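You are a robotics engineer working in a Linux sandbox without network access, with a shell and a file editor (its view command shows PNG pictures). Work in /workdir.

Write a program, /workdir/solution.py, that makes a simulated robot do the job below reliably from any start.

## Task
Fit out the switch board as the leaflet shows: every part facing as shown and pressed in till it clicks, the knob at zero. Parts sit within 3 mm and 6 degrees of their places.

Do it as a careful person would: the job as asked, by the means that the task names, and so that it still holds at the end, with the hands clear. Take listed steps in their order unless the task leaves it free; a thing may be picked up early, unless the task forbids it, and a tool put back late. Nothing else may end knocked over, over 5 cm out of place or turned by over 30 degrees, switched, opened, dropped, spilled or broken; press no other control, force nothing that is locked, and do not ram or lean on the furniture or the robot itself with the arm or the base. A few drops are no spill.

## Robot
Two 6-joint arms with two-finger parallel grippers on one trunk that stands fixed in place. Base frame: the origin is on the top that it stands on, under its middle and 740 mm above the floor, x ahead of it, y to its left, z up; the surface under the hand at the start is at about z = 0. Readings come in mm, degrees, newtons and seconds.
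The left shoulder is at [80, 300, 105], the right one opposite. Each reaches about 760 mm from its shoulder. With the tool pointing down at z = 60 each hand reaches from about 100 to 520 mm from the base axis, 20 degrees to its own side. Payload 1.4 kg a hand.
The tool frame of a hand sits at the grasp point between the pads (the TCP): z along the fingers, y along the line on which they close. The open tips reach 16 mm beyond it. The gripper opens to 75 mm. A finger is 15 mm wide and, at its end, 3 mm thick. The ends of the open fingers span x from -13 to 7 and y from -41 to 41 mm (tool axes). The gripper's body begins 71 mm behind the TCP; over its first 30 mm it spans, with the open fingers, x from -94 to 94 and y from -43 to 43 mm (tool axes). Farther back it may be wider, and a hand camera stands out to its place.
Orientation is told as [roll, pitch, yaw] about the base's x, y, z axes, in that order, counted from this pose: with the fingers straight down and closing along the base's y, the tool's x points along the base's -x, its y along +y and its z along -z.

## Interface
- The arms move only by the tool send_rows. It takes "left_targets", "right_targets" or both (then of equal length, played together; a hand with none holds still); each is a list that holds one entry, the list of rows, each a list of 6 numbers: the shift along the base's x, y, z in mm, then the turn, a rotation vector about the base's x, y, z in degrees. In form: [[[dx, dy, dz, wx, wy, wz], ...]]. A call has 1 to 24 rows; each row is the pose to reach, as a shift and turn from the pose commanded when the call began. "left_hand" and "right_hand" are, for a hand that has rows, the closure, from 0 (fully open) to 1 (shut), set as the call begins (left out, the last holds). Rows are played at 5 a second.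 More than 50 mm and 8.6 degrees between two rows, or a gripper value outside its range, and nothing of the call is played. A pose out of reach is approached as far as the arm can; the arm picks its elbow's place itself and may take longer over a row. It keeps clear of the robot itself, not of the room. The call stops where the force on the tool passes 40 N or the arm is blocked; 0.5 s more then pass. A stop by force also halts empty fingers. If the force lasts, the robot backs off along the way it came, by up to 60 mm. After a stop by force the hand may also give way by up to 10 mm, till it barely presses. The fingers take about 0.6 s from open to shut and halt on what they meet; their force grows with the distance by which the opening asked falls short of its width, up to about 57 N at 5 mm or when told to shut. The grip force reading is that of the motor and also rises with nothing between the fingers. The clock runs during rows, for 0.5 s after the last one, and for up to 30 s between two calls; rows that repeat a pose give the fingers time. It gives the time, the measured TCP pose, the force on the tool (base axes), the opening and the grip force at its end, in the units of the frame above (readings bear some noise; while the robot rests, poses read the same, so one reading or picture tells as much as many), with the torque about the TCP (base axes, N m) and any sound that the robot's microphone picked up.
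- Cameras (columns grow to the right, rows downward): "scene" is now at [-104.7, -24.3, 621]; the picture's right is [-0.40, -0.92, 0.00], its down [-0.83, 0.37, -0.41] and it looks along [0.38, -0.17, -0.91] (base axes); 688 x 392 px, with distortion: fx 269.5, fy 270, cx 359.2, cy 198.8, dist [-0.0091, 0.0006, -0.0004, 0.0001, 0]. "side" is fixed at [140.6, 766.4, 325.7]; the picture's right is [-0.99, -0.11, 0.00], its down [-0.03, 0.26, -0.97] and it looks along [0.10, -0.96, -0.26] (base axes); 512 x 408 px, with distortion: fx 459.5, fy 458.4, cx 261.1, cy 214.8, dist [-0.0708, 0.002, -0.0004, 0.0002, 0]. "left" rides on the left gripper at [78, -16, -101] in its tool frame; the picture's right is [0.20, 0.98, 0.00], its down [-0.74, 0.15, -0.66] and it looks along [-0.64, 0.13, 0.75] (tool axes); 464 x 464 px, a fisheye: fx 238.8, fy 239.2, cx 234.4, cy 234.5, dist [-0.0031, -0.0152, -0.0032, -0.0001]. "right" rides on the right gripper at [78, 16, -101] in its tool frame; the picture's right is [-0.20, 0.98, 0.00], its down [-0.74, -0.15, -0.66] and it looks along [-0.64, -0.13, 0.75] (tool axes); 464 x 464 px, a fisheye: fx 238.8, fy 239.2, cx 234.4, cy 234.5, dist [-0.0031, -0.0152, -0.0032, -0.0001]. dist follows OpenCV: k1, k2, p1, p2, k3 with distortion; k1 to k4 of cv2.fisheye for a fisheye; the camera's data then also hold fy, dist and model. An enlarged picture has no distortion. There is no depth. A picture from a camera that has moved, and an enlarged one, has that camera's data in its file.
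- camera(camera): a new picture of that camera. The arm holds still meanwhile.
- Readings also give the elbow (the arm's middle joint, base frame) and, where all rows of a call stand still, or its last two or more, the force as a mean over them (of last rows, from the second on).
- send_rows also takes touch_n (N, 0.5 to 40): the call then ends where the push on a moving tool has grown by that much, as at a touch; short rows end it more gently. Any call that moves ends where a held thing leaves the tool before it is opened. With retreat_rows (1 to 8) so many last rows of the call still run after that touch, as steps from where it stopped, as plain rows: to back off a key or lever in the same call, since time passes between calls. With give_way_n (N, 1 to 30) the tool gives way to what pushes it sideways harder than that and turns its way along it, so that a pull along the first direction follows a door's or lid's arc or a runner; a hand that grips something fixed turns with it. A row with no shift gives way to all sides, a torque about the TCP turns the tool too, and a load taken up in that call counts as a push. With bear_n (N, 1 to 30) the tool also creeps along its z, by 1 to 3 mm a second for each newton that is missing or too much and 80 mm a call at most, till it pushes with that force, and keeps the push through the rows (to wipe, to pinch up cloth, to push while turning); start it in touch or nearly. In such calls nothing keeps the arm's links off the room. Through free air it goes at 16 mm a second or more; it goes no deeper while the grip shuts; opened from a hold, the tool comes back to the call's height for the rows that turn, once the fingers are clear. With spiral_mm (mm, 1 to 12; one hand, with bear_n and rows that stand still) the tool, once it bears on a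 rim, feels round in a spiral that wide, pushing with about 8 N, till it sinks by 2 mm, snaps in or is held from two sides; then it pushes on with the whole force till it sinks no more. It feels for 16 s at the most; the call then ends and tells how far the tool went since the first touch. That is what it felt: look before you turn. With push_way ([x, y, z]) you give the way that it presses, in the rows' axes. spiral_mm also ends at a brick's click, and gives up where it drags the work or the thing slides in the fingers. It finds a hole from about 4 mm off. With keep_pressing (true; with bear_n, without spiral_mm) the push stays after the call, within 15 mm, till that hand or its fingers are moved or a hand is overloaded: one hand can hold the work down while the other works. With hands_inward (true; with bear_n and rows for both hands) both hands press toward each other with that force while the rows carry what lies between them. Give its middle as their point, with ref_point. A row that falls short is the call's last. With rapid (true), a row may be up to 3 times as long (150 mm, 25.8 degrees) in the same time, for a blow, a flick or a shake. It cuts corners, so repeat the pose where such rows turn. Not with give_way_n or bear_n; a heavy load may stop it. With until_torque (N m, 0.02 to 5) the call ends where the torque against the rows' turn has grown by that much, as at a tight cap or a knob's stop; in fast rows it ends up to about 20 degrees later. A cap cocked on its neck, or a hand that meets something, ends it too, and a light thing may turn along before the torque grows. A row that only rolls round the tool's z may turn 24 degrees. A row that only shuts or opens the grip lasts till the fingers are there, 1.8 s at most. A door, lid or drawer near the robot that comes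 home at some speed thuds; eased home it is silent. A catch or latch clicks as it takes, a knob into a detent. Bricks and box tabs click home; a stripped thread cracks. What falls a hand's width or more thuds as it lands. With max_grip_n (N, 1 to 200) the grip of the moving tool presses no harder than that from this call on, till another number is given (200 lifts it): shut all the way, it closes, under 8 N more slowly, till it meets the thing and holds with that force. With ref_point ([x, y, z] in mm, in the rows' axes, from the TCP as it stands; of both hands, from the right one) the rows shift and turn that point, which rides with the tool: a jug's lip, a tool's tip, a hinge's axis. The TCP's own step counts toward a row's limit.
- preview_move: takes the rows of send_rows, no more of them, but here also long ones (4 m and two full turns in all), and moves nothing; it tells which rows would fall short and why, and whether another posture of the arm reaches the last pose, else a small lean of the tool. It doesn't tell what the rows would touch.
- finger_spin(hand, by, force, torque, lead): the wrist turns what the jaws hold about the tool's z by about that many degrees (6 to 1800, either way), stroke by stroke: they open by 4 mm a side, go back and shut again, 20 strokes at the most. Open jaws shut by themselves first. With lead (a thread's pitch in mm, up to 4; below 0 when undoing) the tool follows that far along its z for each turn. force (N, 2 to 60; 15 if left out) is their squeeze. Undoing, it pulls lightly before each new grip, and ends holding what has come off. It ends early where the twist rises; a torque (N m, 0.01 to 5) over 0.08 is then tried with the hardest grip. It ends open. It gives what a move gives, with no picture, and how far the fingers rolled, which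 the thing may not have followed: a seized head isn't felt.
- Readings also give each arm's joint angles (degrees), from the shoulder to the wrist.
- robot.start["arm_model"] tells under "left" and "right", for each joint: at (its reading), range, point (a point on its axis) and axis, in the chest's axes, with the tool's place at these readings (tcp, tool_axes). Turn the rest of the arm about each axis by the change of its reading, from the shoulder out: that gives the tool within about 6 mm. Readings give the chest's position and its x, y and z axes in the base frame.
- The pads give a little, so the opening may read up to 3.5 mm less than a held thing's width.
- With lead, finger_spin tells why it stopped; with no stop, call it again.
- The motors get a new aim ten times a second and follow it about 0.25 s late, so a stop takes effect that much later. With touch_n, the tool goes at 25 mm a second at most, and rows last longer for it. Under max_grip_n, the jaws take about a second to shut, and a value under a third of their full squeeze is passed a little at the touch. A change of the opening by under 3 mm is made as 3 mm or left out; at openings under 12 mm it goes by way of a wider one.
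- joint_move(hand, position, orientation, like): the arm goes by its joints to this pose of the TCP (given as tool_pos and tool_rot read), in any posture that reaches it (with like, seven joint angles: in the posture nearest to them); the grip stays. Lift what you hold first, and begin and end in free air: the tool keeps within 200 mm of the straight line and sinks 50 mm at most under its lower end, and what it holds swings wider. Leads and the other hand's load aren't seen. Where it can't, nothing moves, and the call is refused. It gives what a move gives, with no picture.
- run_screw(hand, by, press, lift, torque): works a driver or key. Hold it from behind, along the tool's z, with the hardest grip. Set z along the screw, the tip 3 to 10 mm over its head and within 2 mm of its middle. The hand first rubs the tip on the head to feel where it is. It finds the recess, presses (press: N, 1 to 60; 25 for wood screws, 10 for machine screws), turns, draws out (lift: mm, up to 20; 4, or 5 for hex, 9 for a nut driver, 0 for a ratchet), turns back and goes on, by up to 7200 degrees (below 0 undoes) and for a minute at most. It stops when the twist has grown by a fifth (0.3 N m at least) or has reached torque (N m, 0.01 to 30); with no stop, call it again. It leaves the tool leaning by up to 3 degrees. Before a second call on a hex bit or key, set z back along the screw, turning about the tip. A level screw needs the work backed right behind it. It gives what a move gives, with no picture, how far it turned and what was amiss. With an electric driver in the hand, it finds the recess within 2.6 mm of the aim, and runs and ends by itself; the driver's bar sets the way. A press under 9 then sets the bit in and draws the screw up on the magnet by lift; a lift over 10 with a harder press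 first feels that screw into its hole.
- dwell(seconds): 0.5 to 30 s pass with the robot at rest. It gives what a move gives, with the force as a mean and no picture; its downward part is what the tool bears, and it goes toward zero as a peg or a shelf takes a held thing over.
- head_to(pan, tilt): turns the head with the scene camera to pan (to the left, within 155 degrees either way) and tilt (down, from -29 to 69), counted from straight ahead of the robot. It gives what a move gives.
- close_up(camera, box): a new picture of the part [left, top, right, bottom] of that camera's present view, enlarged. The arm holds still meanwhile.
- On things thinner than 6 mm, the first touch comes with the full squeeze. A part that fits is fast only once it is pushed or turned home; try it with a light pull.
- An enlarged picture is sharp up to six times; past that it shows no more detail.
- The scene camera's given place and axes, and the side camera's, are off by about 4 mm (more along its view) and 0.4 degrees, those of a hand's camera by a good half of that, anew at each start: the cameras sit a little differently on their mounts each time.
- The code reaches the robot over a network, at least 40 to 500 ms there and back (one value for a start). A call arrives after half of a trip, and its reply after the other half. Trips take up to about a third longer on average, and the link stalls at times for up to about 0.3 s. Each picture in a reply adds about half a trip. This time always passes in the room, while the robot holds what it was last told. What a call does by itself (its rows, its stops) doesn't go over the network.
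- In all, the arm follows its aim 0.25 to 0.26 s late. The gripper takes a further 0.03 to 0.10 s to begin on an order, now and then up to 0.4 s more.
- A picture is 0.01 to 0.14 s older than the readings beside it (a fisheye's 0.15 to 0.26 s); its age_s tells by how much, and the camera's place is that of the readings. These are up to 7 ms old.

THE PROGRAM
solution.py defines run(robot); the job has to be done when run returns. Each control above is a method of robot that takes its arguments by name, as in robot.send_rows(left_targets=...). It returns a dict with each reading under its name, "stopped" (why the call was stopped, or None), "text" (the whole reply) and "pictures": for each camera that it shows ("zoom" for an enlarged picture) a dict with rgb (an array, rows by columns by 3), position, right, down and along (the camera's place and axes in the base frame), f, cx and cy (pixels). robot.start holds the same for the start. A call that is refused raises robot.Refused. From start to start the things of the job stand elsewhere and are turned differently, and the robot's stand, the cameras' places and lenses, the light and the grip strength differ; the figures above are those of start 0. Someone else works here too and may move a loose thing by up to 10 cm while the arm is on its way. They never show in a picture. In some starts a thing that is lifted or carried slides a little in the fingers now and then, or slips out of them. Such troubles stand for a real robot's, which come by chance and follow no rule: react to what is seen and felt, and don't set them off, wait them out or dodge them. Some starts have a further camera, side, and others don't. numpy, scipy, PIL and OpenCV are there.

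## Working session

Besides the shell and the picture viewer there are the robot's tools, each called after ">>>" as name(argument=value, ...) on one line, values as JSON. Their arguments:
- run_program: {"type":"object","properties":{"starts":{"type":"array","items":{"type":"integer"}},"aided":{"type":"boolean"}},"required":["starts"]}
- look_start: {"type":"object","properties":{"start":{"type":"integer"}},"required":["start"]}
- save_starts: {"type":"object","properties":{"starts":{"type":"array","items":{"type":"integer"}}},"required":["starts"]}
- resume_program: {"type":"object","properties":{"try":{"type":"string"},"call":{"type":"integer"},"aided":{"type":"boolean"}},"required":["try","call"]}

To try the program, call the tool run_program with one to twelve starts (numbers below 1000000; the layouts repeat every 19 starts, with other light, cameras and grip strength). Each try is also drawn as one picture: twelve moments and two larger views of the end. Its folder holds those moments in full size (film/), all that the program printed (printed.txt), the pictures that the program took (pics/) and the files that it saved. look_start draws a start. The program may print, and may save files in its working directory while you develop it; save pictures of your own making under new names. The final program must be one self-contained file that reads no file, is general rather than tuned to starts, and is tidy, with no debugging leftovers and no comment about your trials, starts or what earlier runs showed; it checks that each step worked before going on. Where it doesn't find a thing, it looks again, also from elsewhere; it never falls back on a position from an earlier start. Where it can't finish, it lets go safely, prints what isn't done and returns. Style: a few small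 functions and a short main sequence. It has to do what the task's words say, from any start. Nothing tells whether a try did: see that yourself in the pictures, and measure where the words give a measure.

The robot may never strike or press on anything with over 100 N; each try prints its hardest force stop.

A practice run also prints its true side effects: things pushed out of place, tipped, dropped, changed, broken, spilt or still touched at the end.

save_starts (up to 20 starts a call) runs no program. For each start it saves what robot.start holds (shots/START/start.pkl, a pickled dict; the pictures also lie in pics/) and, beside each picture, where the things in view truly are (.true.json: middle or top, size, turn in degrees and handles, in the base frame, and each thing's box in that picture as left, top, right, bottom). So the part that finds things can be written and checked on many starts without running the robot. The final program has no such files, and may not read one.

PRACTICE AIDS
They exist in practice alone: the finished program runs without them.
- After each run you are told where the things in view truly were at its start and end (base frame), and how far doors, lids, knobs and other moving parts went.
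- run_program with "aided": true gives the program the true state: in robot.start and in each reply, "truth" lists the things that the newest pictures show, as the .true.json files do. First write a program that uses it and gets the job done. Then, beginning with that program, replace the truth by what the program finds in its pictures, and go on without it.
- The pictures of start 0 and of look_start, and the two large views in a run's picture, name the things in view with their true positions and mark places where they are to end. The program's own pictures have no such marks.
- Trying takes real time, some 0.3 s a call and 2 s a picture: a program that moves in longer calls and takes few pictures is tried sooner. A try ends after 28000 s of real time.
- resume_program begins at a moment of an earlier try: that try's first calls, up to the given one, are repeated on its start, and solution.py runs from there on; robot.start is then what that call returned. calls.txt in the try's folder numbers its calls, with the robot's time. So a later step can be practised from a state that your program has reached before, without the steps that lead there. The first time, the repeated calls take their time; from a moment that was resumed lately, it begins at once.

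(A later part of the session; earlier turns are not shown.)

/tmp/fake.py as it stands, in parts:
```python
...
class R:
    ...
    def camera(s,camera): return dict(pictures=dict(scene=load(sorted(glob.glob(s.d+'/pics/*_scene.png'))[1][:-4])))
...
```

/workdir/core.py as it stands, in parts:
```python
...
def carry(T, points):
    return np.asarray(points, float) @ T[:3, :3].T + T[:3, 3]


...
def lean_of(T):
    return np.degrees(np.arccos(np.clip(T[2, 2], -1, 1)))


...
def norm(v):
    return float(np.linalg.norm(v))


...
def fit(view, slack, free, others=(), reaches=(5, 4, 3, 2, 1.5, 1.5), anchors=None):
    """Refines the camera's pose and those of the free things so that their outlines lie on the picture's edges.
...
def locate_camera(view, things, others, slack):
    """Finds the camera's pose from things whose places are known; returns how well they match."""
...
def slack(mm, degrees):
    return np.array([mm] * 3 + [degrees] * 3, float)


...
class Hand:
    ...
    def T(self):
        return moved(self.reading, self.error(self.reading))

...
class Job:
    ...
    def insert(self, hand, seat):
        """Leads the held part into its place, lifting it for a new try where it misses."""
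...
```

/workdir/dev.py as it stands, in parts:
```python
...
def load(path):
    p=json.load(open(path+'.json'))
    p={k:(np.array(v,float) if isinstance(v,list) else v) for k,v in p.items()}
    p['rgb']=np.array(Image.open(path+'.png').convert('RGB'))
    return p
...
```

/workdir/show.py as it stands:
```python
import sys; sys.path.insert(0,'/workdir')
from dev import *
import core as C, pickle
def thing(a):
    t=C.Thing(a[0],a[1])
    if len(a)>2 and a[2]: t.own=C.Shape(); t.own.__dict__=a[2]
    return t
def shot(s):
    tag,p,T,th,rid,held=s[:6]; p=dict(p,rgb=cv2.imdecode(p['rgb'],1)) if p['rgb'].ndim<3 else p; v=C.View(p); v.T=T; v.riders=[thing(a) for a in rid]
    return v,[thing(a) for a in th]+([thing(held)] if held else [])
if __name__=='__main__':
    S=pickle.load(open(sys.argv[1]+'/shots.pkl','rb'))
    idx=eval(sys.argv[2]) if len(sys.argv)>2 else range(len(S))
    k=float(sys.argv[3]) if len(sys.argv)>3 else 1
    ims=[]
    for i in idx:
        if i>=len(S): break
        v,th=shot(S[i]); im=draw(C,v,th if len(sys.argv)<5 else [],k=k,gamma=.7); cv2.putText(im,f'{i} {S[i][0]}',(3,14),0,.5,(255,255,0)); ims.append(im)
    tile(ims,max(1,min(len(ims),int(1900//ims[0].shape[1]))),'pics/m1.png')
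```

View /workdir/pics/m1.png

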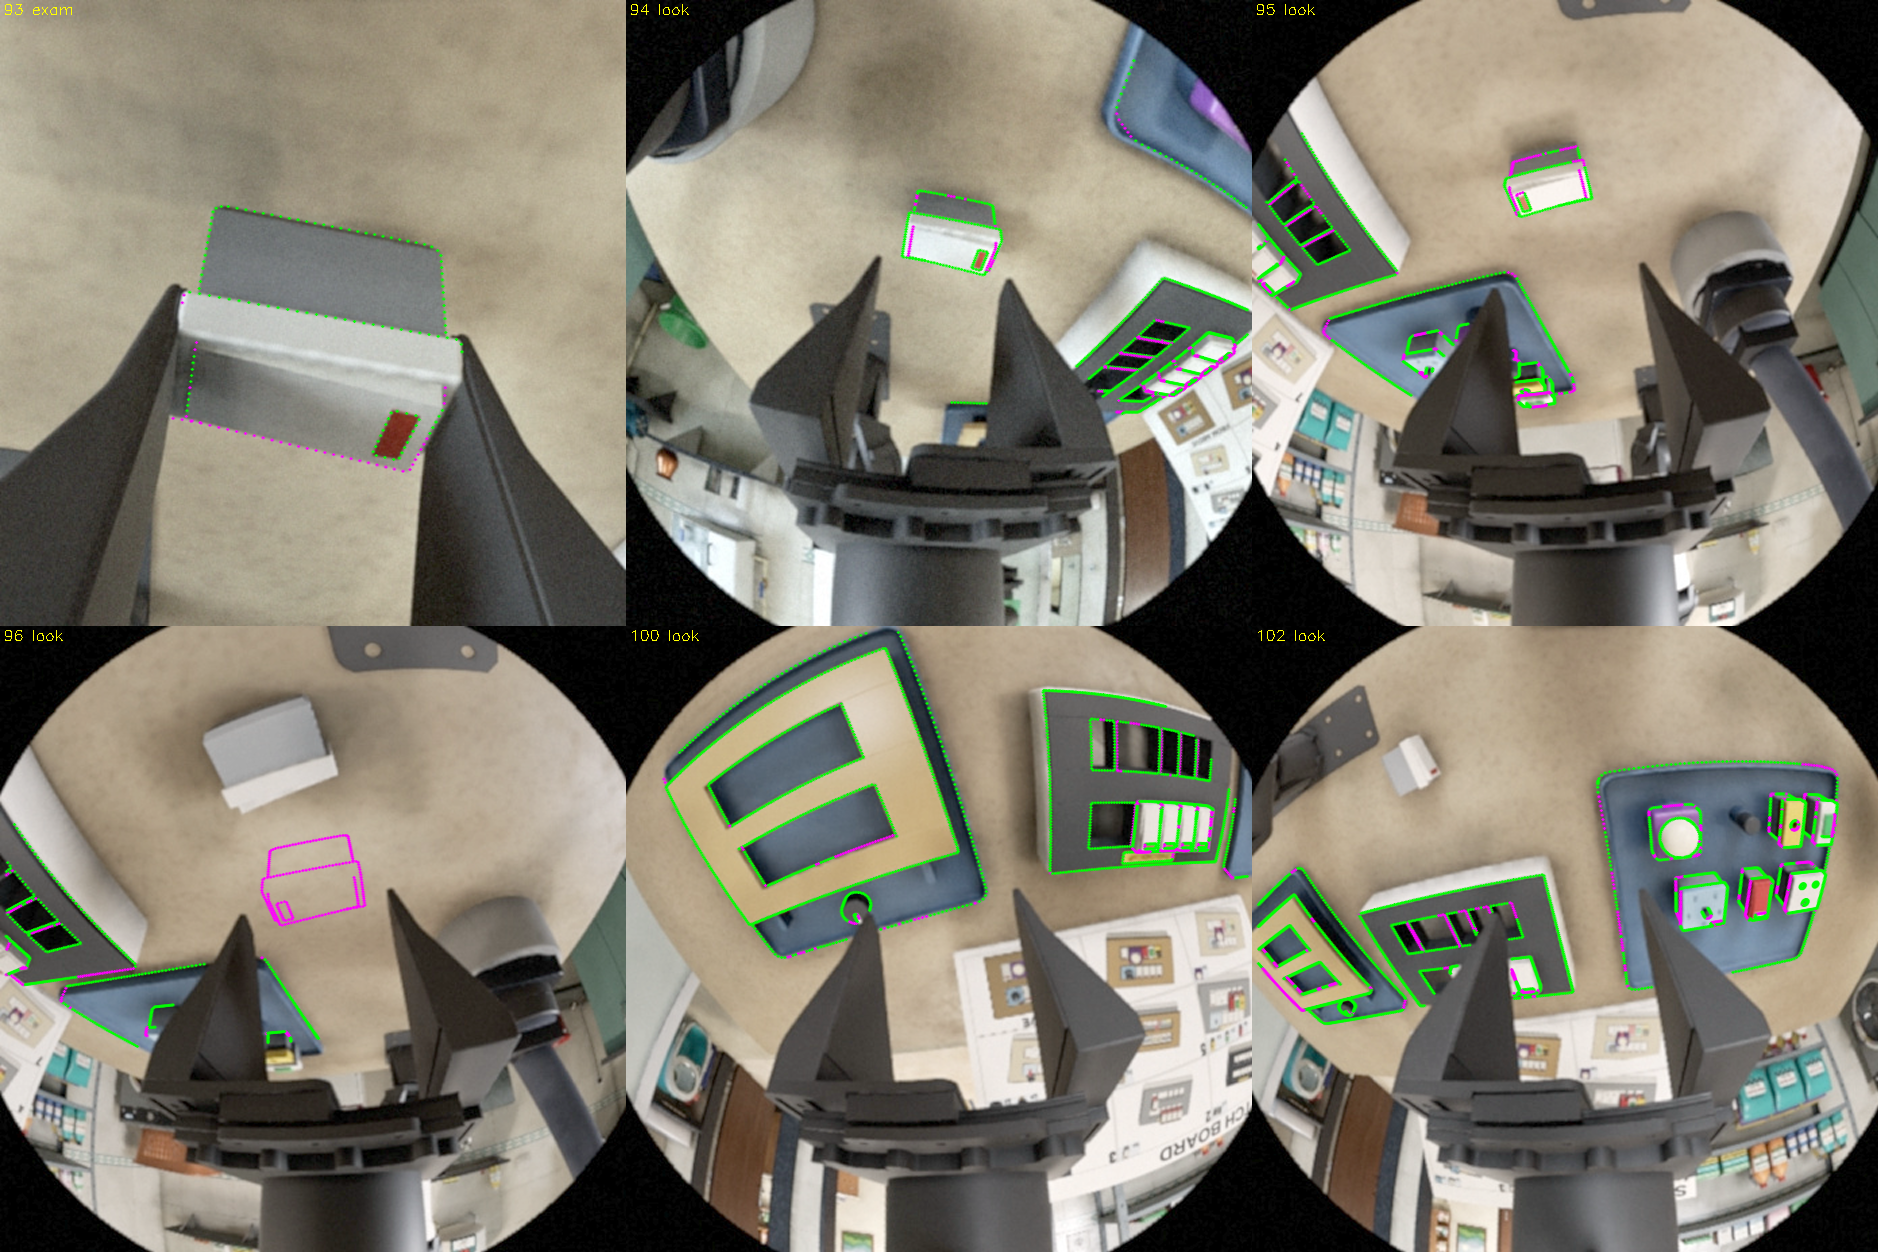

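```bash
cd /workdir && python3 show.py runs/025_start258 "[219,226,227,228,229,230]" 1.35 raw; for d in runs/02[45]_start*; do awk '/PART carrier/{f=1} /PART knob/{f=0} f' $d/printed.txt | grep -E 'push|snap|click|pick' | sed 's/True//; s/ >> [0-9.]* heard://; s/opening.*//; s/\] \[.*//' | tr -s ' ' | tr '\n' '|' | cut -c1-260; echo " $d" | sed 's/runs.02._start//'; done
```

```text
 pick right 14 -40 [229.09 146.76 6.19] | push 10 [ 0.09 0.5 -1.99| snap| push 15 [0.77 0.74 2.08| clicks 1 right 14 [0.1 0.6 0.1]|
 228
 pick left 14 -120 [282.39 239.62 5.67] | push 10 [ 2.26 -0.83 -2.97| push 15 [ 3.59 -1.65 -1.26| snap| push 20 [ 4.16 -2.05 2.65| clicks 1 left 13 [-0.3 -0.4 -0.1]|
 229
 pick right 14 -40 [224.83 143.3 6.24] | push 10 [ 0.11 1.05 -3.37| push 15 [ 0.2 1.65 -2.28| snap| push 20 [2.14 3.25 3.21| clicks 1 right 14 [2.3 2.2 1. ]|
 233
 pick left 14 -140 [288.97 144.9 5.91] | push 10 [ 1.58 -1.36 -0.8 | snap| push 15 [ 2.72 -2.54 3.77| clicks 1 left 14 [ 1.2 -0.5 -1. ]|
 234
 pick left 14 -100 [280.26 289.69 5.74] | push 10 [ 0.21 -0.81 -2.98| push 15 [ 0.3 -1. -1.62| snap| push 20 [ 0.78 -1.08 2.24| clicks 1 left 13 [-0.3 1.1 -1.6]|
 236
 pick right 14 -40 [222.75 88.49 5.86] | push 10 [ 1.34 -0.07 -3.25| push 15 [ 3.15 0.67 -1.71| push 20 [4.97 1.82 0.52| snap| push 25 [5.5 2.28 4.91| clicks 1 right 14 [2.8 3.3 0.8]|
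 238
 pick left 14 -120 [287.94 243.7 5.75] | push 10 [ 1.49 -0.24 -3.03| push 15 [ 1.49 -0.55 -1.82| snap| push 20 [ 2.1 -1.21 2.98| clicks 1 left 13 [-1.5 1.9 -1.8]|
 240
 pick left 14 -140 [280.15 142.72 5.83] | push 10 [ 0.28 0.29 -3.17| snap| push 15 [0.73 0.58 0.92| clicks 1 left 14 [-4.4 5.3 -3.3]|
 241
 pick left 14 -120 [285.09 288.05 5.82] | push 10 [ 1.65 -0.9 -3.71| push 15 [ 3.05 -1.91 -2.1 | snap| push 20 [ 4.19 -2.55 3.27| clicks 1 left 12 [ 4.1 -2.1 1.6]|
 243
 pick left 14 -140 [283.69 145.81 5.84] | push 10 [ 0.89 -0.33 -3.2 | push 15 [ 0.38 -0.53 -1.59| snap| push 20 [ 0.8 -1.03 2.82| clicks 1 left 13 [-4.4 6.5 -4.2]|
 245
 pick left 14 -140 [276.36 192.81 5.62] | push 10 [-0.95 -1.07 -1.82| push 15 [-0.36 -1.08 -0.53| snap| push 20 [ 0.05 -2.13 4.16| clicks 1 left 13 [ 3.5 -1.8 -0.7]|
 246
 pick right 14 -80 [133.72 45.03 6.14] | push 10 [ 0.64 0.99 -2.24| snap| push 15 [0.63 1.81 2.38| clicks 1 right 13 [ 0.1 0.3 -1.9]|
 249
 pick left 14 -120 [275.39 291.72 6.01] | push 10 [ 2.87 -1. -2.42| push 15 [ 4.07 -1.54 -0.81| push 20 [ 6.08 -2.92 1.7 | snap| push 25 [ 6.74 -3.1 5.78| clicks 1 left 13 [ 0.2 -0.2 -0.9]|
 250
 pick left 14 -140 [229.82 291.79 5.56] | push 10 [ 1.48 -0.59 -3.43| push 15 [ 2.09 -1. -2.54| snap| push 20 [ 3.72 -2.65 2.48| clicks 1 left 14 [ 1.3 0.3 -0.2]|
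 251
 pick left 14 -120 [276.69 244.42 5.66] | push 10 [ 2.67 -0.75 -2.05| snap| push 15 [ 3.86 -1.69 2.39| clicks 1 left 13 [1.6 0.1 1. ]|
 254
 pick left 14 -120 [284.58 293.53 5.63] | pick left 14 -100 [284.79 295.28 5.41] | pick left 14 -60 [302.46 347.67 6. ] | pick left 14 -140 [303.36 348.05 6. ] | pick left 14 -100 [304.03 347.86 5.97] | pick left 14 -60 [306.33 351.32 6. ] |
 256
 pick right 14 -40 [237.17 99.64 5.97] | push 10 [ 1.16 -0.45 -2.75| snap| push 15 [2.42 0.28 1.08| clicks 1 right 14 [ 0.2 1.6 -1.2]|
 257
 pick left 14 -80 [227.37 237.09 5.47] | push 10 [ 2.21 -0.6 0.67| push 15 [ 3.22 -1.01 1.5 | push 20 [ 4.75 -1.91 2.9 | push 25 [ 5.47 -2.42 4.13| clicks 0 left 14 [-1.3 2.9 -1.5]|MISHAP 846.9 the carrier doesn't click|the carrier doesn't click|
 258
 pick left 14 -120 [278.53 234.89 5.59] | push 10 [ 0.64 -0.85 -3.27| push 15 [ 0.73 -0.86 -2.27| snap| push 20 [ 1.48 -1.46 2.73| clicks 1 left 13 [-0.6 0.2 -2.3]|
 261
 pick left 14 -120 [276.28 199.31 5.67] | push 10 [ 0.63 -1.04 -2.72| push 15 [ 1.59 -0.87 -1.45| snap| push 20 [ 2.71 -2.33 3.46| clicks 1 left 13 [ 0.2 -0.5 0.7]|
 263
 pick left 14 -140 [277.74 190.34 5.93] | push 10 [ 0.2 -1.47 -2.14| snap| push 15 [ 0.06 -1.93 2.28| clicks 1 left 13 [ 1.4 -1.1 1.4]|
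 265
 pick right 14 -80 [129. 52.1 6.08] | push 10 [ 0.68 1.78 -0.17| snap| push 15 [1.2 1.98 1.66| clicks 1 right 13 [-0.1 -1.1 -1.2]|
 268
 276
 pick right 14 -80 [126.3 52.83 6.1 ] | push 10 [ 0.2 1.1 -2.1| snap| push 15 [0.53 1.43 2.44| clicks 1 right 13 [ 1.6 2.3 -0.2]|
 287
```

View /workdir/pics/m1.png

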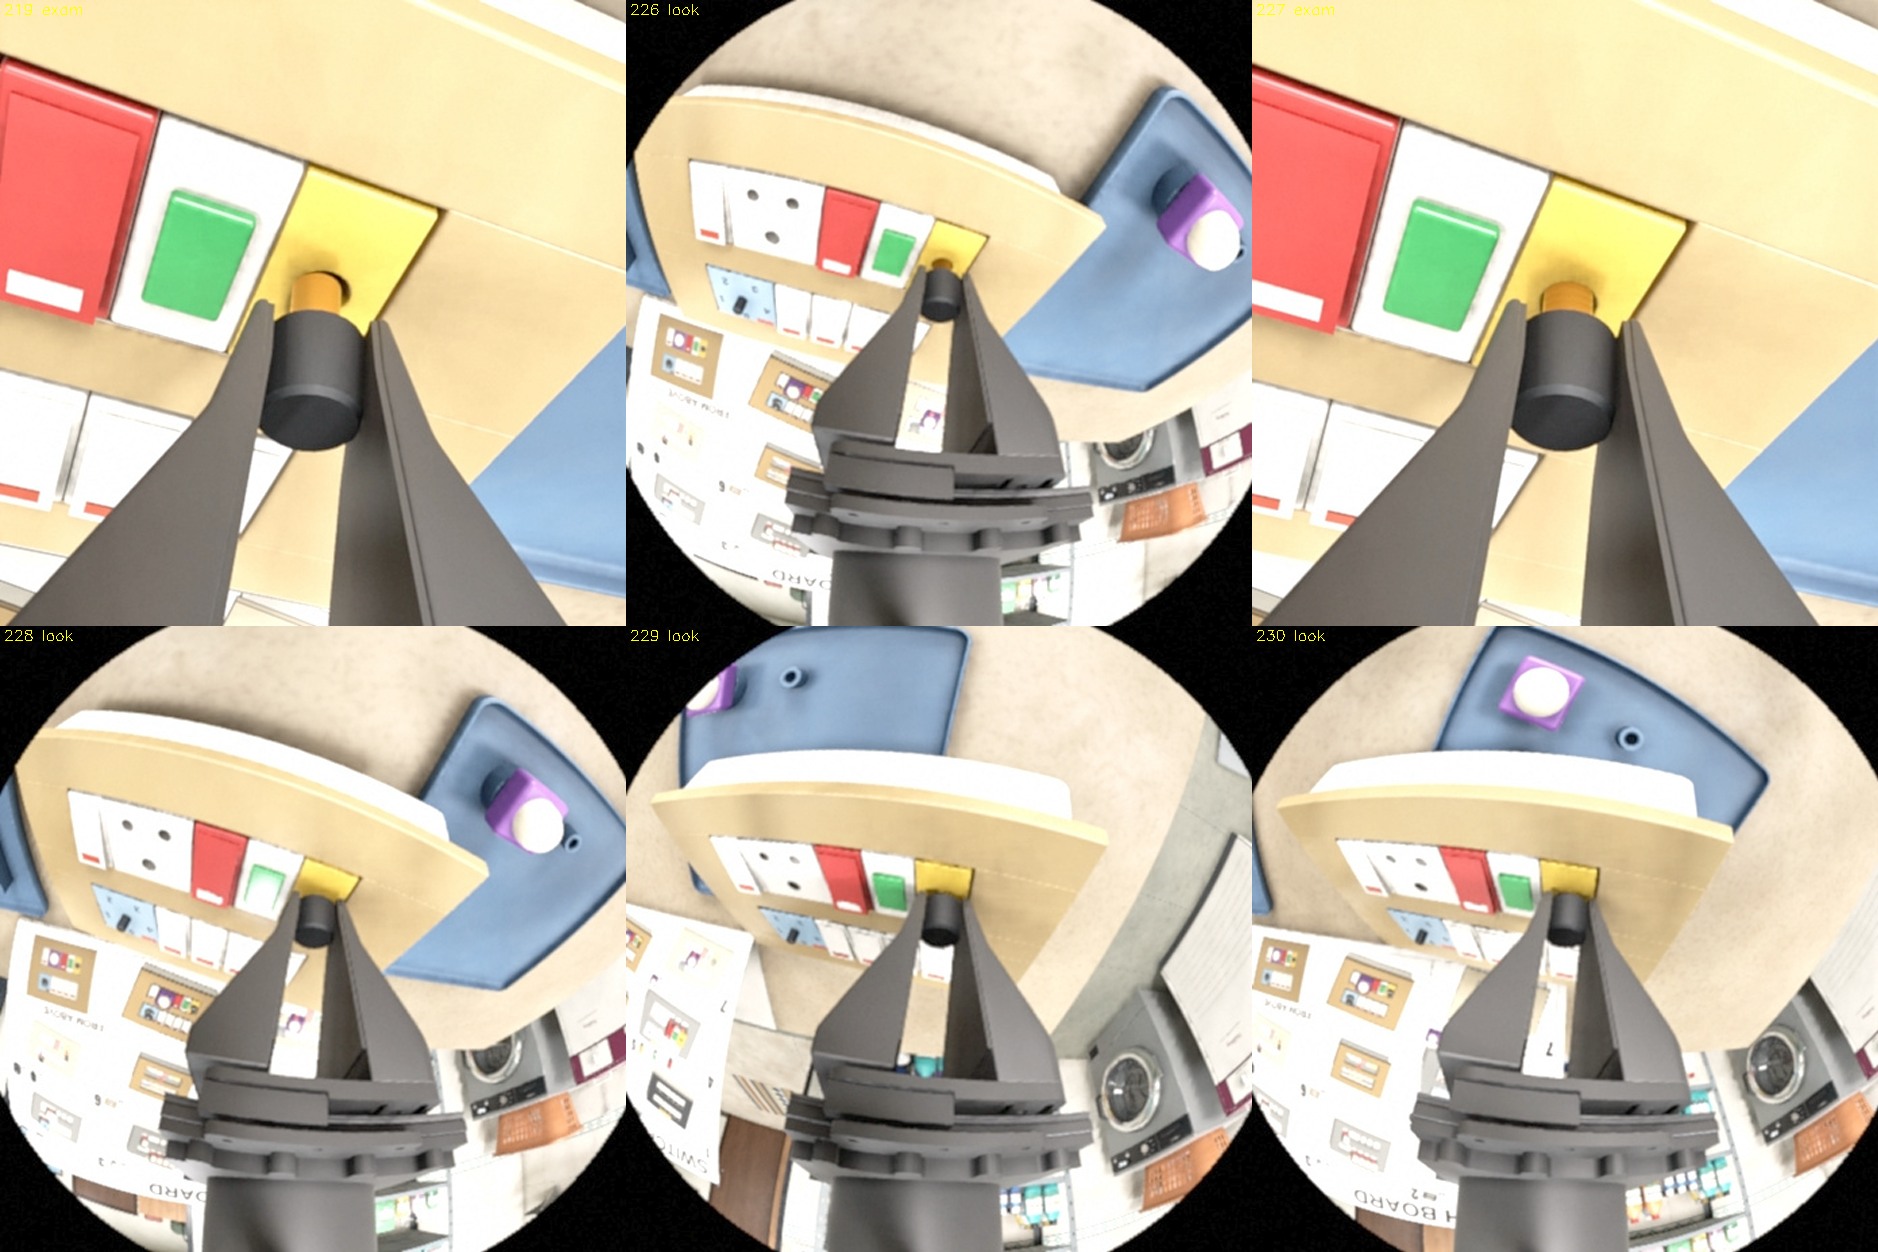

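```bash
cd /workdir && awk '$2>826 && $2<853' runs/025_start258/calls.txt | tr '\n' ';'; echo; grep -l "doesn't click" runs/0{17,18,19,24,25}_start*/printed.txt; grep -h "doesn't click" runs/0{17,18,19,24,25}_start*/printed.txt | grep MISHAP; ls runs/025_start258/pics | tail -3; ls exp; grep -h '>>' runs/0{17,18,19,24,25}_start*/printed.txt | sed 's/.*>> [0-9.]* //' | cut -c1-60 | sort | uniq -c | sort -rn | head -20
```

```text
523 827.6 s send_rows;524 827.9 s camera;525 828.7 s close_up;526 831.4 s send_rows;527 831.8 s camera;528 832.5 s close_up;529 834.8 s send_rows;530 836.8 s send_rows;531 838.8 s send_rows;532 840.8 s send_rows;533 843.6 s send_rows;534 844.9 s joint_move;535 846.9 s send_rows;536 848.7 s send_rows;537 850.1 s send_rows;538 851.5 s send_rows;539 851.8 s camera;
runs/025_start258/printed.txt
MISHAP 846.9 the carrier doesn't click
832_zoom.png
836_left.json
836_left.png
aid.py
common.py
e1.py
e2.py
e3.py
e4.py
e5.py
e6.py
k.py
knob.py
leaf.py
trace.py
    794 heard: snap
      1 stopped in row 7 (right hand): the held thing left the tool;
      1 stopped in row 7 (left hand): the held thing left the tool; 
      1 stopped in row 6 (right hand): the held thing left the tool;
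      1 stopped in row 4 (right hand): the force on the tool passed 
      1 stopped in row 4 (left hand): the force on the tool passed i
      1 stopped in row 3 (left hand): the force on the tool passed i
      1 left hand out of reach, approached as far as the arm can: ro
```

```bash
cd /workdir && cp solution.py /tmp/sol_dev.py && cat > solution.py <<'E'
def tell(tag, r):
    print(tag, r["t"], [l for l in r["text"].split("\n") if not l.startswith(("left_", "right_", "chest", "head"))])
    print("   ", r["left_tool_pos"], r["left_tool_rot"], r["left_wrist_force"])
    for t in r.get("truth", []):
        s = str(t)
        if "carrier" in s or "fuse" in s or "box" in s:
            print("      ", s[:330])


def run(robot):
    tell("start", robot.start)
    tell("camera", robot.camera(camera="scene"))
    tell("camera", robot.camera(camera="left"))
E
```

```text
(no output)
```

>>> resume_program(try="025_start258", call=529, aided=true)

```text
start 258: the program crashed; ended at 835 s after 1 calls; force stops 0; side effects: sb pilot is still touched; sb fuse is still touched; sb carrier is still touched; picture: runs/026_start258/film.png
truly, at the start (base frame, mm): surface box middle [333.0, -3.0, 19.0], turned -93.0 degrees; switch module middle [390.0, 333.0, 23.0], turned -90.0 degrees; switch module middle [390.0, 289.0, 23.0], turned -90.0 degrees; switch module middle [390.0, 245.0, 23.0], turned -90.0 degrees; switch module middle [390.0, 201.0, 23.0], turned -90.0 degrees; switch module middle [390.0, 157.0, 23.0], turned -90.0 degrees; fan regulator module middle [310.0, 201.0, 26.0], turned -90.0 degrees; socket module middle [310.0, 325.0, 21.0], turned -90.0 degrees; fuse module middle [230.0, 291.0, 21.0], turned -90.0 degrees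; pilot lamp module middle [230.0, 335.0, 22.0], turned -90.0 degrees; geyser switch module middle [310.0, 263.0, 23.0], turned -90.0 degrees; cover plate middle [302.0, -291.0, 28.0], turned -89.0 degrees; regulator knob middle [420.0, -290.0, 13.0], turned -89.0 degrees; fuse carrier middle [230.0, 245.0, 21.0], turned -90.0 degrees; night lamp middle [230.0, 175.0, 32.0], turned -90.0 degrees; cover plate tray middle [322.0, -291.0, 12.0], turned -89.0 degrees
truly, at the end (base frame, mm): surface box middle [334.0, -2.0, 19.0], turned -93.0 degrees; switch module middle [297.0, -57.0, 33.0], turned -93.0 degrees; switch module middle [367.0, -15.0, 33.0], turned -93.0 degrees; switch module middle [368.0, 7.0, 33.0], turned -93.0 degrees; switch module middle [370.0, 30.0, 33.0], turned -93.0 degrees; switch module middle [371.0, 52.0, 33.0], turned -93.0 degrees; fan regulator module middle [366.0, -49.0, 36.0], turned -92.0 degrees; socket module middle [299.0, -23.0, 31.0], turned -92.0 degrees; fuse module middle [303.0, 56.0, 31.0], turned -93.0 degrees; pilot lamp module middle [302.0, 33.0, 32.0], turned -93.0 degrees; geyser switch module middle [301.0, 11.0, 33.0], turned -93.0 degrees; cover plate middle [334.0, -2.0, 42.0], turned -93.0 degrees; regulator knob middle [420.0, -290.0, 13.0], turned -89.0 degrees; fuse carrier middle [303.0, 56.0, 50.0], turned -96.0 degrees; night lamp middle [230.0, 175.0, 32.0], turned -90.0 degrees; module tray middle [310.0, 245.0, 11.0], turned -90.0 degrees
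start 834.8 ['t: 834.8', "left joints allow a turn about the tool's z of: [180.0, -60.0]"]
    [293.6, 45.2, 67.7] [-2.4, -14.3, 8.2] [2.1, -3.3, 13.7]
       {'name': 'surface box', 'centre': [334.0, -2.0, 19.0], 'size': [204.0, 154.0, 38.0], 'yaw': -93.0, 'tilt': 0, 'foot_top_z': [0.0, 38.0]}
       {'name': 'fuse module', 'centre': [303.0, 56.0, 31.0], 'size': [22.0, 44.0, 33.0], 'yaw': -93.0, 'tilt': 0, 'foot_top_z': [14.0, 47.0]}
       {'name': 'fuse carrier', 'centre': [303.0, 56.0, 50.0], 'size': [17.0, 17.0, 30.0], 'yaw': -96.0, 'tilt': 1, 'foot_top_z': [35.0, 65.0]}
Traceback (most recent call last):
  File "solution.py", line 12, in run
    tell("camera", robot.camera(camera="scene"))
    ~~~~^^^^^^^^^^^^^^^^^^^^^^^^^^^^^^^^^^^^^^^^
  File "solution.py", line 2, in tell
    print(tag, r["t"], [l for l in r["text"].split("\n") if not l.startswith(("left_", "right_", "chest", "head"))])
               ~^^^^^
KeyError: 't'
```

```bash
cd /workdir && cat > solution.py <<'E'
def tell(tag, r):
    print(tag, r.get("t"), [l for l in r["text"].split("\n") if not l.startswith(("left_", "right_", "chest", "head"))])
    print("   ", r.get("left_tool_pos"), r.get("left_tool_rot"), r.get("left_wrist_force"))
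    for t in r.get("truth", []):
        s = str(t)
        if "carrier" in s or "fuse" in s or "box" in s:
            print("      ", s[:330])


def run(robot):
    tell("start", robot.start)
    tell("camera", robot.camera(camera="left"))
    tell("dwell", robot.dwell(seconds=0.5))
E
```

```text
(no output)
```

>>> resume_program(try="025_start258", call=533, aided=true)

```text
start 258: the program ran to its end; ended at 846 s after 2 calls; force stops 0; side effects: sb pilot is still touched; sb fuse is still touched; sb carrier is still touched; picture: runs/027_start258/film.png
truly, at the start (base frame, mm): surface box middle [333.0, -3.0, 19.0], turned -93.0 degrees; switch module middle [390.0, 333.0, 23.0], turned -90.0 degrees; switch module middle [390.0, 289.0, 23.0], turned -90.0 degrees; switch module middle [390.0, 245.0, 23.0], turned -90.0 degrees; switch module middle [390.0, 201.0, 23.0], turned -90.0 degrees; switch module middle [390.0, 157.0, 23.0], turned -90.0 degrees; fan regulator module middle [310.0, 201.0, 26.0], turned -90.0 degrees; socket module middle [310.0, 325.0, 21.0], turned -90.0 degrees; fuse module middle [230.0, 291.0, 21.0], turned -90.0 degrees; pilot lamp module middle [230.0, 335.0, 22.0], turned -90.0 degrees; geyser switch module middle [310.0, 263.0, 23.0], turned -90.0 degrees; cover plate middle [302.0, -291.0, 28.0], turned -89.0 degrees; regulator knob middle [420.0, -290.0, 13.0], turned -89.0 degrees; fuse carrier middle [230.0, 245.0, 21.0], turned -90.0 degrees; night lamp middle [230.0, 175.0, 32.0], turned -90.0 degrees; cover plate tray middle [322.0, -291.0, 12.0], turned -89.0 degrees
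truly, at the end (base frame, mm): surface box middle [334.0, -2.0, 19.0], turned -93.0 degrees; switch module middle [297.0, -57.0, 33.0], turned -93.0 degrees; switch module middle [367.0, -15.0, 33.0], turned -93.0 degrees; switch module middle [368.0, 7.0, 33.0], turned -93.0 degrees; switch module middle [370.0, 30.0, 33.0], turned -93.0 degrees; switch module middle [371.0, 52.0, 33.0], turned -93.0 degrees; fan regulator module middle [366.0, -49.0, 36.0], turned -92.0 degrees; socket module middle [299.0, -23.0, 31.0], turned -92.0 degrees; fuse module middle [303.0, 56.0, 31.0], turned -93.0 degrees; pilot lamp module middle [302.0, 33.0, 32.0], turned -93.0 degrees; geyser switch module middle [301.0, 11.0, 33.0], turned -93.0 degrees; cover plate middle [334.0, -2.0, 42.0], turned -93.0 degrees; regulator knob middle [420.0, -290.0, 13.0], turned -89.0 degrees; fuse carrier middle [303.0, 56.0, 50.0], turned -96.0 degrees; night lamp middle [230.0, 175.0, 32.0], turned -90.0 degrees; module tray middle [310.0, 245.0, 11.0], turned -90.0 degrees
start 843.6 ['t: 843.6', "left joints allow a turn about the tool's z of: [180.0, -60.0]"]
    [290.3, 47.2, 59.7] [-1.5, -13.5, 7.9] [1.4, -2.5, 32.0]
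       {'name': 'surface box', 'centre': [334.0, -2.0, 19.0], 'size': [204.0, 154.0, 38.0], 'yaw': -93.0, 'tilt': 0, 'foot_top_z': [0.0, 38.0]}
       {'name': 'fuse module', 'centre': [303.0, 56.0, 31.0], 'size': [22.0, 44.0, 33.0], 'yaw': -93.0, 'tilt': 0, 'foot_top_z': [14.0, 47.0]}
       {'name': 'fuse carrier', 'centre': [303.0, 56.0, 50.0], 'size': [17.0, 17.0, 30.0], 'yaw': -96.0, 'tilt': 1, 'foot_top_z': [35.0, 65.0]}
camera None ['taken']
    None None None
       {'name': 'surface box', 'centre': [334.0, -2.0, 19.0], 'size': [204.0, 154.0, 38.0], 'yaw': -93.0, 'tilt': 0, 'foot_top_z': [0.0, 38.0]}
       {'name': 'fuse module', 'centre': [303.0, 56.0, 31.0], 'size': [22.0, 44.0, 33.0], 'yaw': -93.0, 'tilt': 0, 'foot_top_z': [14.0, 47.0]}
       {'name': 'fuse carrier', 'centre': [303.0, 56.0, 50.0], 'size': [17.0, 17.0, 30.0], 'yaw': -96.0, 'tilt': 1, 'foot_top_z': [35.0, 65.0]}
dwell 845.5 ['t: 845.5']
    [290.3, 47.3, 59.7] [-1.5, -13.5, 7.9] [1.1, -1.1, 30.1]
       {'name': 'surface box', 'centre': [334.0, -2.0, 19.0], 'size': [204.0, 154.0, 38.0], 'yaw': -93.0, 'tilt': 0, 'foot_top_z': [0.0, 38.0]}
       {'name': 'fuse module', 'centre': [303.0, 56.0, 31.0], 'size': [22.0, 44.0, 33.0], 'yaw': -93.0, 'tilt': 0, 'foot_top_z': [14.0, 47.0]}
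       {'name': 'fuse carrier', 'centre': [303.0, 56.0, 50.0], 'size': [17.0, 17.0, 30.0], 'yaw': -96.0, 'tilt': 1, 'foot_top_z': [35.0, 65.0]}
```

```bash
cd /workdir && ./build.sh exp/trace.py && cat src/35_find.py | head -130 && cat > /tmp/r3.py <<'E'
import sys,re,glob; sys.path.insert(0,'/workdir')
from show import *
import numpy as np
np.set_printoptions(precision=1,suppress=True,linewidth=190)
for d in sys.argv[1:]:
    S=pickle.load(open(d+'/shots.pkl','rb')); L=open(d+'/printed.txt').read().split('\n')
    idx=[]; last=None; part=None; seen=set()
    for l in L:
        if l.startswith('PART'): part=l.split(' t ')[0][5:]
        m=re.match(r'\s+#(\d+) look',l)
        if m: last=int(m[1])
        if l.startswith('   insert') and part not in seen: seen.add(part); idx.append((last,part))
    out=[]
    for i,part in idx:
        v,th=shot(S[i]); box=[t for t in th if t.kind=='box'][0]; T0=v.T.copy()
        C.fit(v,C.FIXED,{box:C.FIXED},th,reaches=(2,)); m0=box.match
        v.T=T0.copy()
        m1=C.locate_camera(v,[box],th,C.slack(5,2))
        C.fit(v,C.slack(5,2),{box:C.FIXED},th); C.fit(v,C.FIXED,{box:C.FIXED},th,reaches=(2,)); m1=box.match
        p=np.array([0,-30,135.])
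        e=C.carry(v.T,p)-C.carry(T0,p)
        out.append('%s:%.2f%s'%(part[:2],m0,'' if C.norm(e)<0.7 else '>%.2f%s'%(m1,e)))
    print(d[5:],'z %.1f lean %.1f'%(box.T[2,3],C.lean_of(box.T)),' '.join(out),flush=True)
E
(python3 /tmp/r3.py runs/024_start* > /tmp/a.txt &  python3 /tmp/r3.py runs/025_start* > /tmp/b.txt; wait); cat /tmp/a.txt /tmp/b.txt
```

```text
# ---------------------------------------------------------------- finding things by their colours

PAINTS = dict(table=(180, 165, 137), blue=(57, 76, 93), white=(232, 235, 235), sky=(181, 210, 230), red=(208, 72, 69),
              orange=(190, 98, 80), pink=(190, 122, 118), yellow=(216, 197, 91), green=(58, 173, 87), purple=(126, 91, 161),
              black=(56, 58, 61), hole=(90, 90, 88), tan=(197, 175, 121))

# The height of a thing's face above its foot, and the patches of paint on that face, each painted over those before.
FACES = dict(
    box=(38, [("black", oblong(200, 150)), (None, oblong(140, 116)), ("yellow", oblong(56, 8, 0, 66))]),
    board=(46, [("tan", oblong(220, 170)), (None, oblong(140, 116)),
                ("white", oblong(86, 36, -22, 34)), ("red", oblong(16, 36, -11, -34))]),
    tray=(12, [("blue", oblong(246, 256)), (None, oblong(218, 228))]),
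    cover=(8, [("tan", oblong(220, 170)), ("blue", oblong(134, 44, 0, 34)), ("blue", oblong(134, 44, 0, -34))]),
    switch=(37.4, [("white", oblong(20, 42)), ("orange", oblong(10, 2, 0, 14.2))]),
    geyser=(37.4, [("red", oblong(20, 42)), ("white", oblong(10, 2, 0, 14.2))]),
    pilot=(35, [("white", oblong(20, 42)), ("green", oblong(12, 22))]),
    fuse=(33, [("yellow", oblong(20, 42)), (None, disc(10))]),
    socket=(33, [("white", oblong(43, 43)), ("hole", disc(5, 0, 11)),
                 ("hole", disc(3.5, -9.5, -11)), ("hole", disc(3.5, 9.5, -11))]),
    regulator=(33, [("sky", oblong(43, 43)), (None, disc(16)), ("pink", oblong(10, 2, -13.8, 19.3))]),
    lamp=(35, [("purple", oblong(39, 41)), (None, disc(36)), ("white", disc(16))]),
    carrier=(29, [("black", disc(15))]),
    knob=(17, [("black", disc(25)), ("white", oblong(1, 9, 0, 7))]))
FEET = dict(box=0, tray=0, cover=24, carrier=6, lamp=6)
FURNISHINGS, IN_HOLDERS = ["box", "tray", "tray"], ("carrier", "lamp")
PERIODS = dict(tray=180, pilot=180, fuse=180, cover=180, lamp=90, carrier=90)
LEVEL = np.array([6, 6, 0.05, 0.02, 0.02, 5])


def likeness(rgb, paint, tolerance=1.0):
    """How much colours look like a paint, from 0 to 1; shade counts for less than hue."""
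    wanted = np.log(np.add(PAINTS[paint], 10))
    off = np.log(rgb + 10) - wanted
    shade = off.mean(-1)
    hue = np.linalg.norm(off - shade[..., None], axis=-1) / (0.08 + 0.2 * norm(wanted - wanted.mean()))
    return np.exp(-0.5 * (hue ** 2 + (shade / 0.4) ** 2) / tolerance ** 2).astype(np.float32)


def from_above(view, z, pace):
    """The points of the level z that a view shows, and their colours as they would be in a standard light."""
    points = np.stack(np.broadcast_arrays(np.arange(0, 800, pace), np.arange(-750, 750, pace)[:, None], z), -1)
    uv = view.project(points)
    shown = view.holds(uv) & (carry(inv(view.T), points)[..., 2] > 20)
    part = np.ix_(shown.any(1), shown.any(0))
    rgb = view.colours(uv[part]) * shown[part][..., None]
    for tolerance, share in ((2.5, 45), (0.8, 70), (0.7, 70)):
        bare = rgb[::3, ::3][likeness(rgb[::3, ::3], "table", tolerance) > 0.6]
        rgb *= PAINTS["table"] / np.percentile(bare, share, axis=0) if len(bare) else 1
    return points[part], rgb


def masks(patches, T, size, pace):
    """The paint of each patch, with the cells that it covers in a grid when the face lies at pose T."""
    labels = np.zeros(size, np.uint8)
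    for k, (_, outline) in enumerate(patches):
        cv2.fillConvexPoly(labels, np.rint(carry(T, stack((outline, 0)))[:, :2] * 16 / pace).astype(np.int32), k + 1, shift=4)
    return [(paint, labels == k + 1) for k, (paint, _) in enumerate(patches) if paint]


def sightings(view, model, face, count):
    """Things like the model, at its height, that a view shows; each comes with how well its edges and paints agree."""
    (height, patches), foot = FACES[face], model.T[2, 3]
    paint, rim = patches[0]
    radius = np.linalg.norm(rim, axis=1).max()
    pace = max(1.5, radius / 40)
    points, rgb = from_above(view, foot + height, pace)
    maps = {p: likeness(rgb, p, 1.1 if p == paint else 1.6) for p, _ in patches if p}
    halo = [(paint, rim + 6 * pace * unit(rim)), (None, rim + 2 * pace * unit(rim))]
    n, yaws, scores = int(radius / pace) + 7, range(0, PERIODS.get(face, 360), 10 if pace < 2 else 4), []
    for yaw in yaws:
        around, body, *marks = [cv2.filter2D(maps[p], -1, np.float32(cells) / cells.sum(), borderType=cv2.BORDER_CONSTANT)
                                for p, cells in masks(halo + patches, pose((n * pace, n * pace, 0), yaw), (2 * n + 1,) * 2, pace)]
        scores.append((body - around) * (0.1 + np.mean(marks, 0) if marks else 1))
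    best, turn = np.max(scores, 0), np.argmax(scores, 0)
    for _ in range(count):
        cell = np.unravel_index(best.argmax(), best.shape)
        if best[cell] < 0.02:
            return
        best[np.linalg.norm(points - points[cell], axis=-1) < 0.7 * radius] = -1
        for crosswise in (0, 90) if face == "tray" else (0,):
            thing = model.placed(pose((*points[cell][:2], foot), yaws[turn[cell]] + crosswise))
            fit(view, FIXED, {thing: LEVEL}, reaches=(7, 6, 5, 4, 3, 2, 1.5, 1.5))
            painted = [np.percentile(likeness(rgb[cells], p, 1.6), 65) if cells.any() else 0
                       for p, cells in masks(patches, shift(*-points[0, 0]) @ thing.T, rgb.shape[:2], pace)]
            shown = view.holds(view.project(carry(thing.T, thing.shape.rows[:, 0]))).mean()
            yield thing.match * min(painted) * shown ** 2, thing


def select(seen, wanted):
    """The best of the sightings that can all be true, as many of each kind as are wanted.

    A tray is nearly square; of its two likely turns, the one nearer to the board's is taken."""
    def clash(a, b):
        if {a.kind, b.kind} == {"tray", "box"}:
            return abs(folded(yaw_of(a.T) - yaw_of(b.T), 180)) > 48
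        overlap = any(p.gap(q.T[:3, 3]) < 0.8 * q.shape.half_size.min() for p, q in ((a, b), (b, a)))
        return overlap and (a.kind == "tray") == (b.kind == "tray")
    found = []
    for score, thing, _ in sorted(seen, key=lambda s: (s[1].kind != "box", s[1].kind != "tray", -s[0])):
        upheld = thing.kind not in IN_HOLDERS or tray_under(thing, found)
        if score > (0.3 if thing.kind == "tray" else 0.42) and upheld and not any(clash(thing, other) for other in found):
            found += [thing] * (sum(other.kind == thing.kind for other in found) < wanted.count(thing.kind))
    return found


def tray_under(thing, things):
    return next((t for t in things if t.kind == "tray" and t.gap(thing.T[:3, 3]) == 0), None)


def upright(thing, things, up, eye):
    """A part's pose on what it stands on; of the turns that look alike, the one nearest to up is taken."""
    tray, yaw, period = tray_under(thing, things), yaw_of(thing.T), PERIODS.get(thing.kind, 360)
    if thing.kind == "carrier":
        yaw = yaw_of(tray.T)
    foot = thing.T[:3, 3]
    if not tray:
        foot = foot - (foot - eye) * foot[2] / (foot - eye)[2]
    return pose(foot, up + folded(yaw - up, period))


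024_start228 z 0.1 lean 0.4 sw:0.80 sw:0.84 sw:0.82 sw:0.82 sw:0.83>0.84[-0.3  0.3 -0.6] so:0.82 re:0.73 ge:0.79 pi:0.78 fu:0.79 co:0.81 ca:0.73 kn:0.75 la:0.67
024_start229 z -0.5 lean 0.2 sw:0.78 sw:0.79 sw:0.76 sw:0.76 sw:0.76 so:0.82 re:0.68 ge:0.74 pi:0.76 fu:0.77 co:0.78 ca:0.65 kn:0.71 la:0.70
024_start233 z -0.2 lean 0.3 sw:0.76 sw:0.85 sw:0.83 sw:0.82 sw:0.88 so:0.81 re:0.74 ge:0.73 pi:0.73 fu:0.72 co:0.83 ca:0.75 kn:0.74 la:0.71
024_start234 z 0.7 lean 0.4 sw:0.83 sw:0.82 sw:0.85 sw:0.82 sw:0.85 so:0.82 re:0.72 ge:0.80 pi:0.80 fu:0.79 co:0.78 ca:0.71 kn:0.73 la:0.66
024_start236 z 0.3 lean 0.2 sw:0.78 sw:0.78 sw:0.77 sw:0.75 sw:0.80 so:0.86 re:0.70 ge:0.81 pi:0.79 fu:0.79 co:0.78 ca:0.71 kn:0.71 la:0.75
024_start238 z 0.1 lean 0.9 sw:0.79 sw:0.83 sw:0.80 sw:0.78 sw:0.79 so:0.77 re:0.69 ge:0.77 pi:0.80 fu:0.82 co:0.74 ca:0.71 kn:0.73 la:0.69
024_start240 z 0.2 lean 0.3 sw:0.81 sw:0.81 sw:0.86 sw:0.84 sw:0.80 so:0.85 re:0.77 ge:0.82 pi:0.81 fu:0.82 co:0.82 ca:0.72 kn:0.72 la:0.72
024_start241 z 0.2 lean 0.3 sw:0.79 sw:0.84 sw:0.85 sw:0.85 sw:0.86 so:0.84 re:0.74 ge:0.77 pi:0.79 fu:0.78 co:0.83 ca:0.67 kn:0.75 la:0.68
024_start243 z -0.1 lean 0.2 sw:0.88 sw:0.86 sw:0.85 sw:0.82 sw:0.84 so:0.88 re:0.70 ge:0.82 pi:0.80 fu:0.79 co:0.81 ca:0.70 kn:0.71 la:0.73
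024_start245 z 0.1 lean 0.3 sw:0.82 sw:0.83 sw:0.84 sw:0.83 sw:0.86 so:0.83 re:0.71 ge:0.78 pi:0.80 fu:0.78 co:0.81 ca:0.69 kn:0.74 la:0.72
024_start246 z 0.0 lean 0.2 sw:0.86 sw:0.82 sw:0.76 sw:0.85 sw:0.86 so:0.79 re:0.74 ge:0.73 pi:0.75 fu:0.74 co:0.84 ca:0.62 kn:0.75 la:0.69
024_start249 z 0.1 lean 0.5 sw:0.81 sw:0.81 sw:0.77 sw:0.81 sw:0.87 so:0.86 re:0.74 ge:0.81 pi:0.81 fu:0.81 co:0.71 ca:0.72 kn:0.72 la:0.70
025_start250 z 0.4 lean 0.4 sw:0.79 sw:0.81 sw:0.79 sw:0.78 sw:0.80 so:0.85 re:0.72 ge:0.79 pi:0.80 fu:0.79 co:0.79 ca:0.69 kn:0.70 la:0.73
025_start251 z 0.1 lean 0.3 sw:0.80 sw:0.81 sw:0.79 sw:0.77 sw:0.79 so:0.85 re:0.70 ge:0.79 pi:0.78 fu:0.79 co:0.80 ca:0.67 kn:0.69 la:0.71
025_start254 z -0.0 lean 0.1 sw:0.86 sw:0.87 sw:0.86 sw:0.84 sw:0.83 so:0.88 re:0.77 ge:0.86 pi:0.85 fu:0.84 co:0.81 ca:0.74 kn:0.74 la:0.75
025_start256 z -0.9 lean 1.2 sw:0.82 sw:0.80 sw:0.78 sw:0.74 sw:0.80 so:0.83 re:0.66 ge:0.75 pi:0.74 fu:0.72 co:0.83 ca:0.62
025_start257 z 0.3 lean 0.3 sw:0.77 sw:0.76 sw:0.77 sw:0.72 sw:0.74 so:0.73 re:0.65 ge:0.68 pi:0.71 fu:0.74 co:0.72 ca:0.67 kn:0.68 la:0.65
025_start258 z -0.3 lean 0.3 sw:0.79 sw:0.77 sw:0.76 sw:0.73 sw:0.77 so:0.78 re:0.64 ge:0.68 pi:0.69 fu:0.71 co:0.80 ca:0.66
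025_start261 z 0.1 lean 0.4 sw:0.83 sw:0.81 sw:0.79 sw:0.77 sw:0.79 so:0.85 re:0.67 ge:0.76 pi:0.79 fu:0.77 co:0.73 ca:0.70 kn:0.68 la:0.71
025_start263 z 0.0 lean 0.5 sw:0.82 sw:0.81 sw:0.80 sw:0.78 sw:0.80 so:0.87 re:0.72 ge:0.81 pi:0.80 fu:0.80 co:0.78 ca:0.72 kn:0.72 la:0.65
025_start265 z 1.0 lean 0.1 sw:0.87 sw:0.84 sw:0.80 sw:0.84 sw:0.86 so:0.86 re:0.76 ge:0.78 pi:0.77 fu:0.80 co:0.85 ca:0.68 kn:0.77 la:0.74
025_start268 z 0.4 lean 0.5 sw:0.85 sw:0.83 sw:0.78 sw:0.79 sw:0.85 so:0.82 re:0.73 ge:0.76 pi:0.77 fu:0.79 co:0.71 ca:0.71 kn:0.69 la:0.67
025_start276 z -0.4 lean 0.6 sw:0.78 sw:0.80 sw:0.78 sw:0.75
025_start287 z -0.5 lean 0.5 sw:0.85 sw:0.83 sw:0.80 sw:0.76 sw:0.82 so:0.81 re:0.68 ge:0.71 pi:0.73 fu:0.74 co:0.72 ca:0.64 kn:0.70 la:0.63
```

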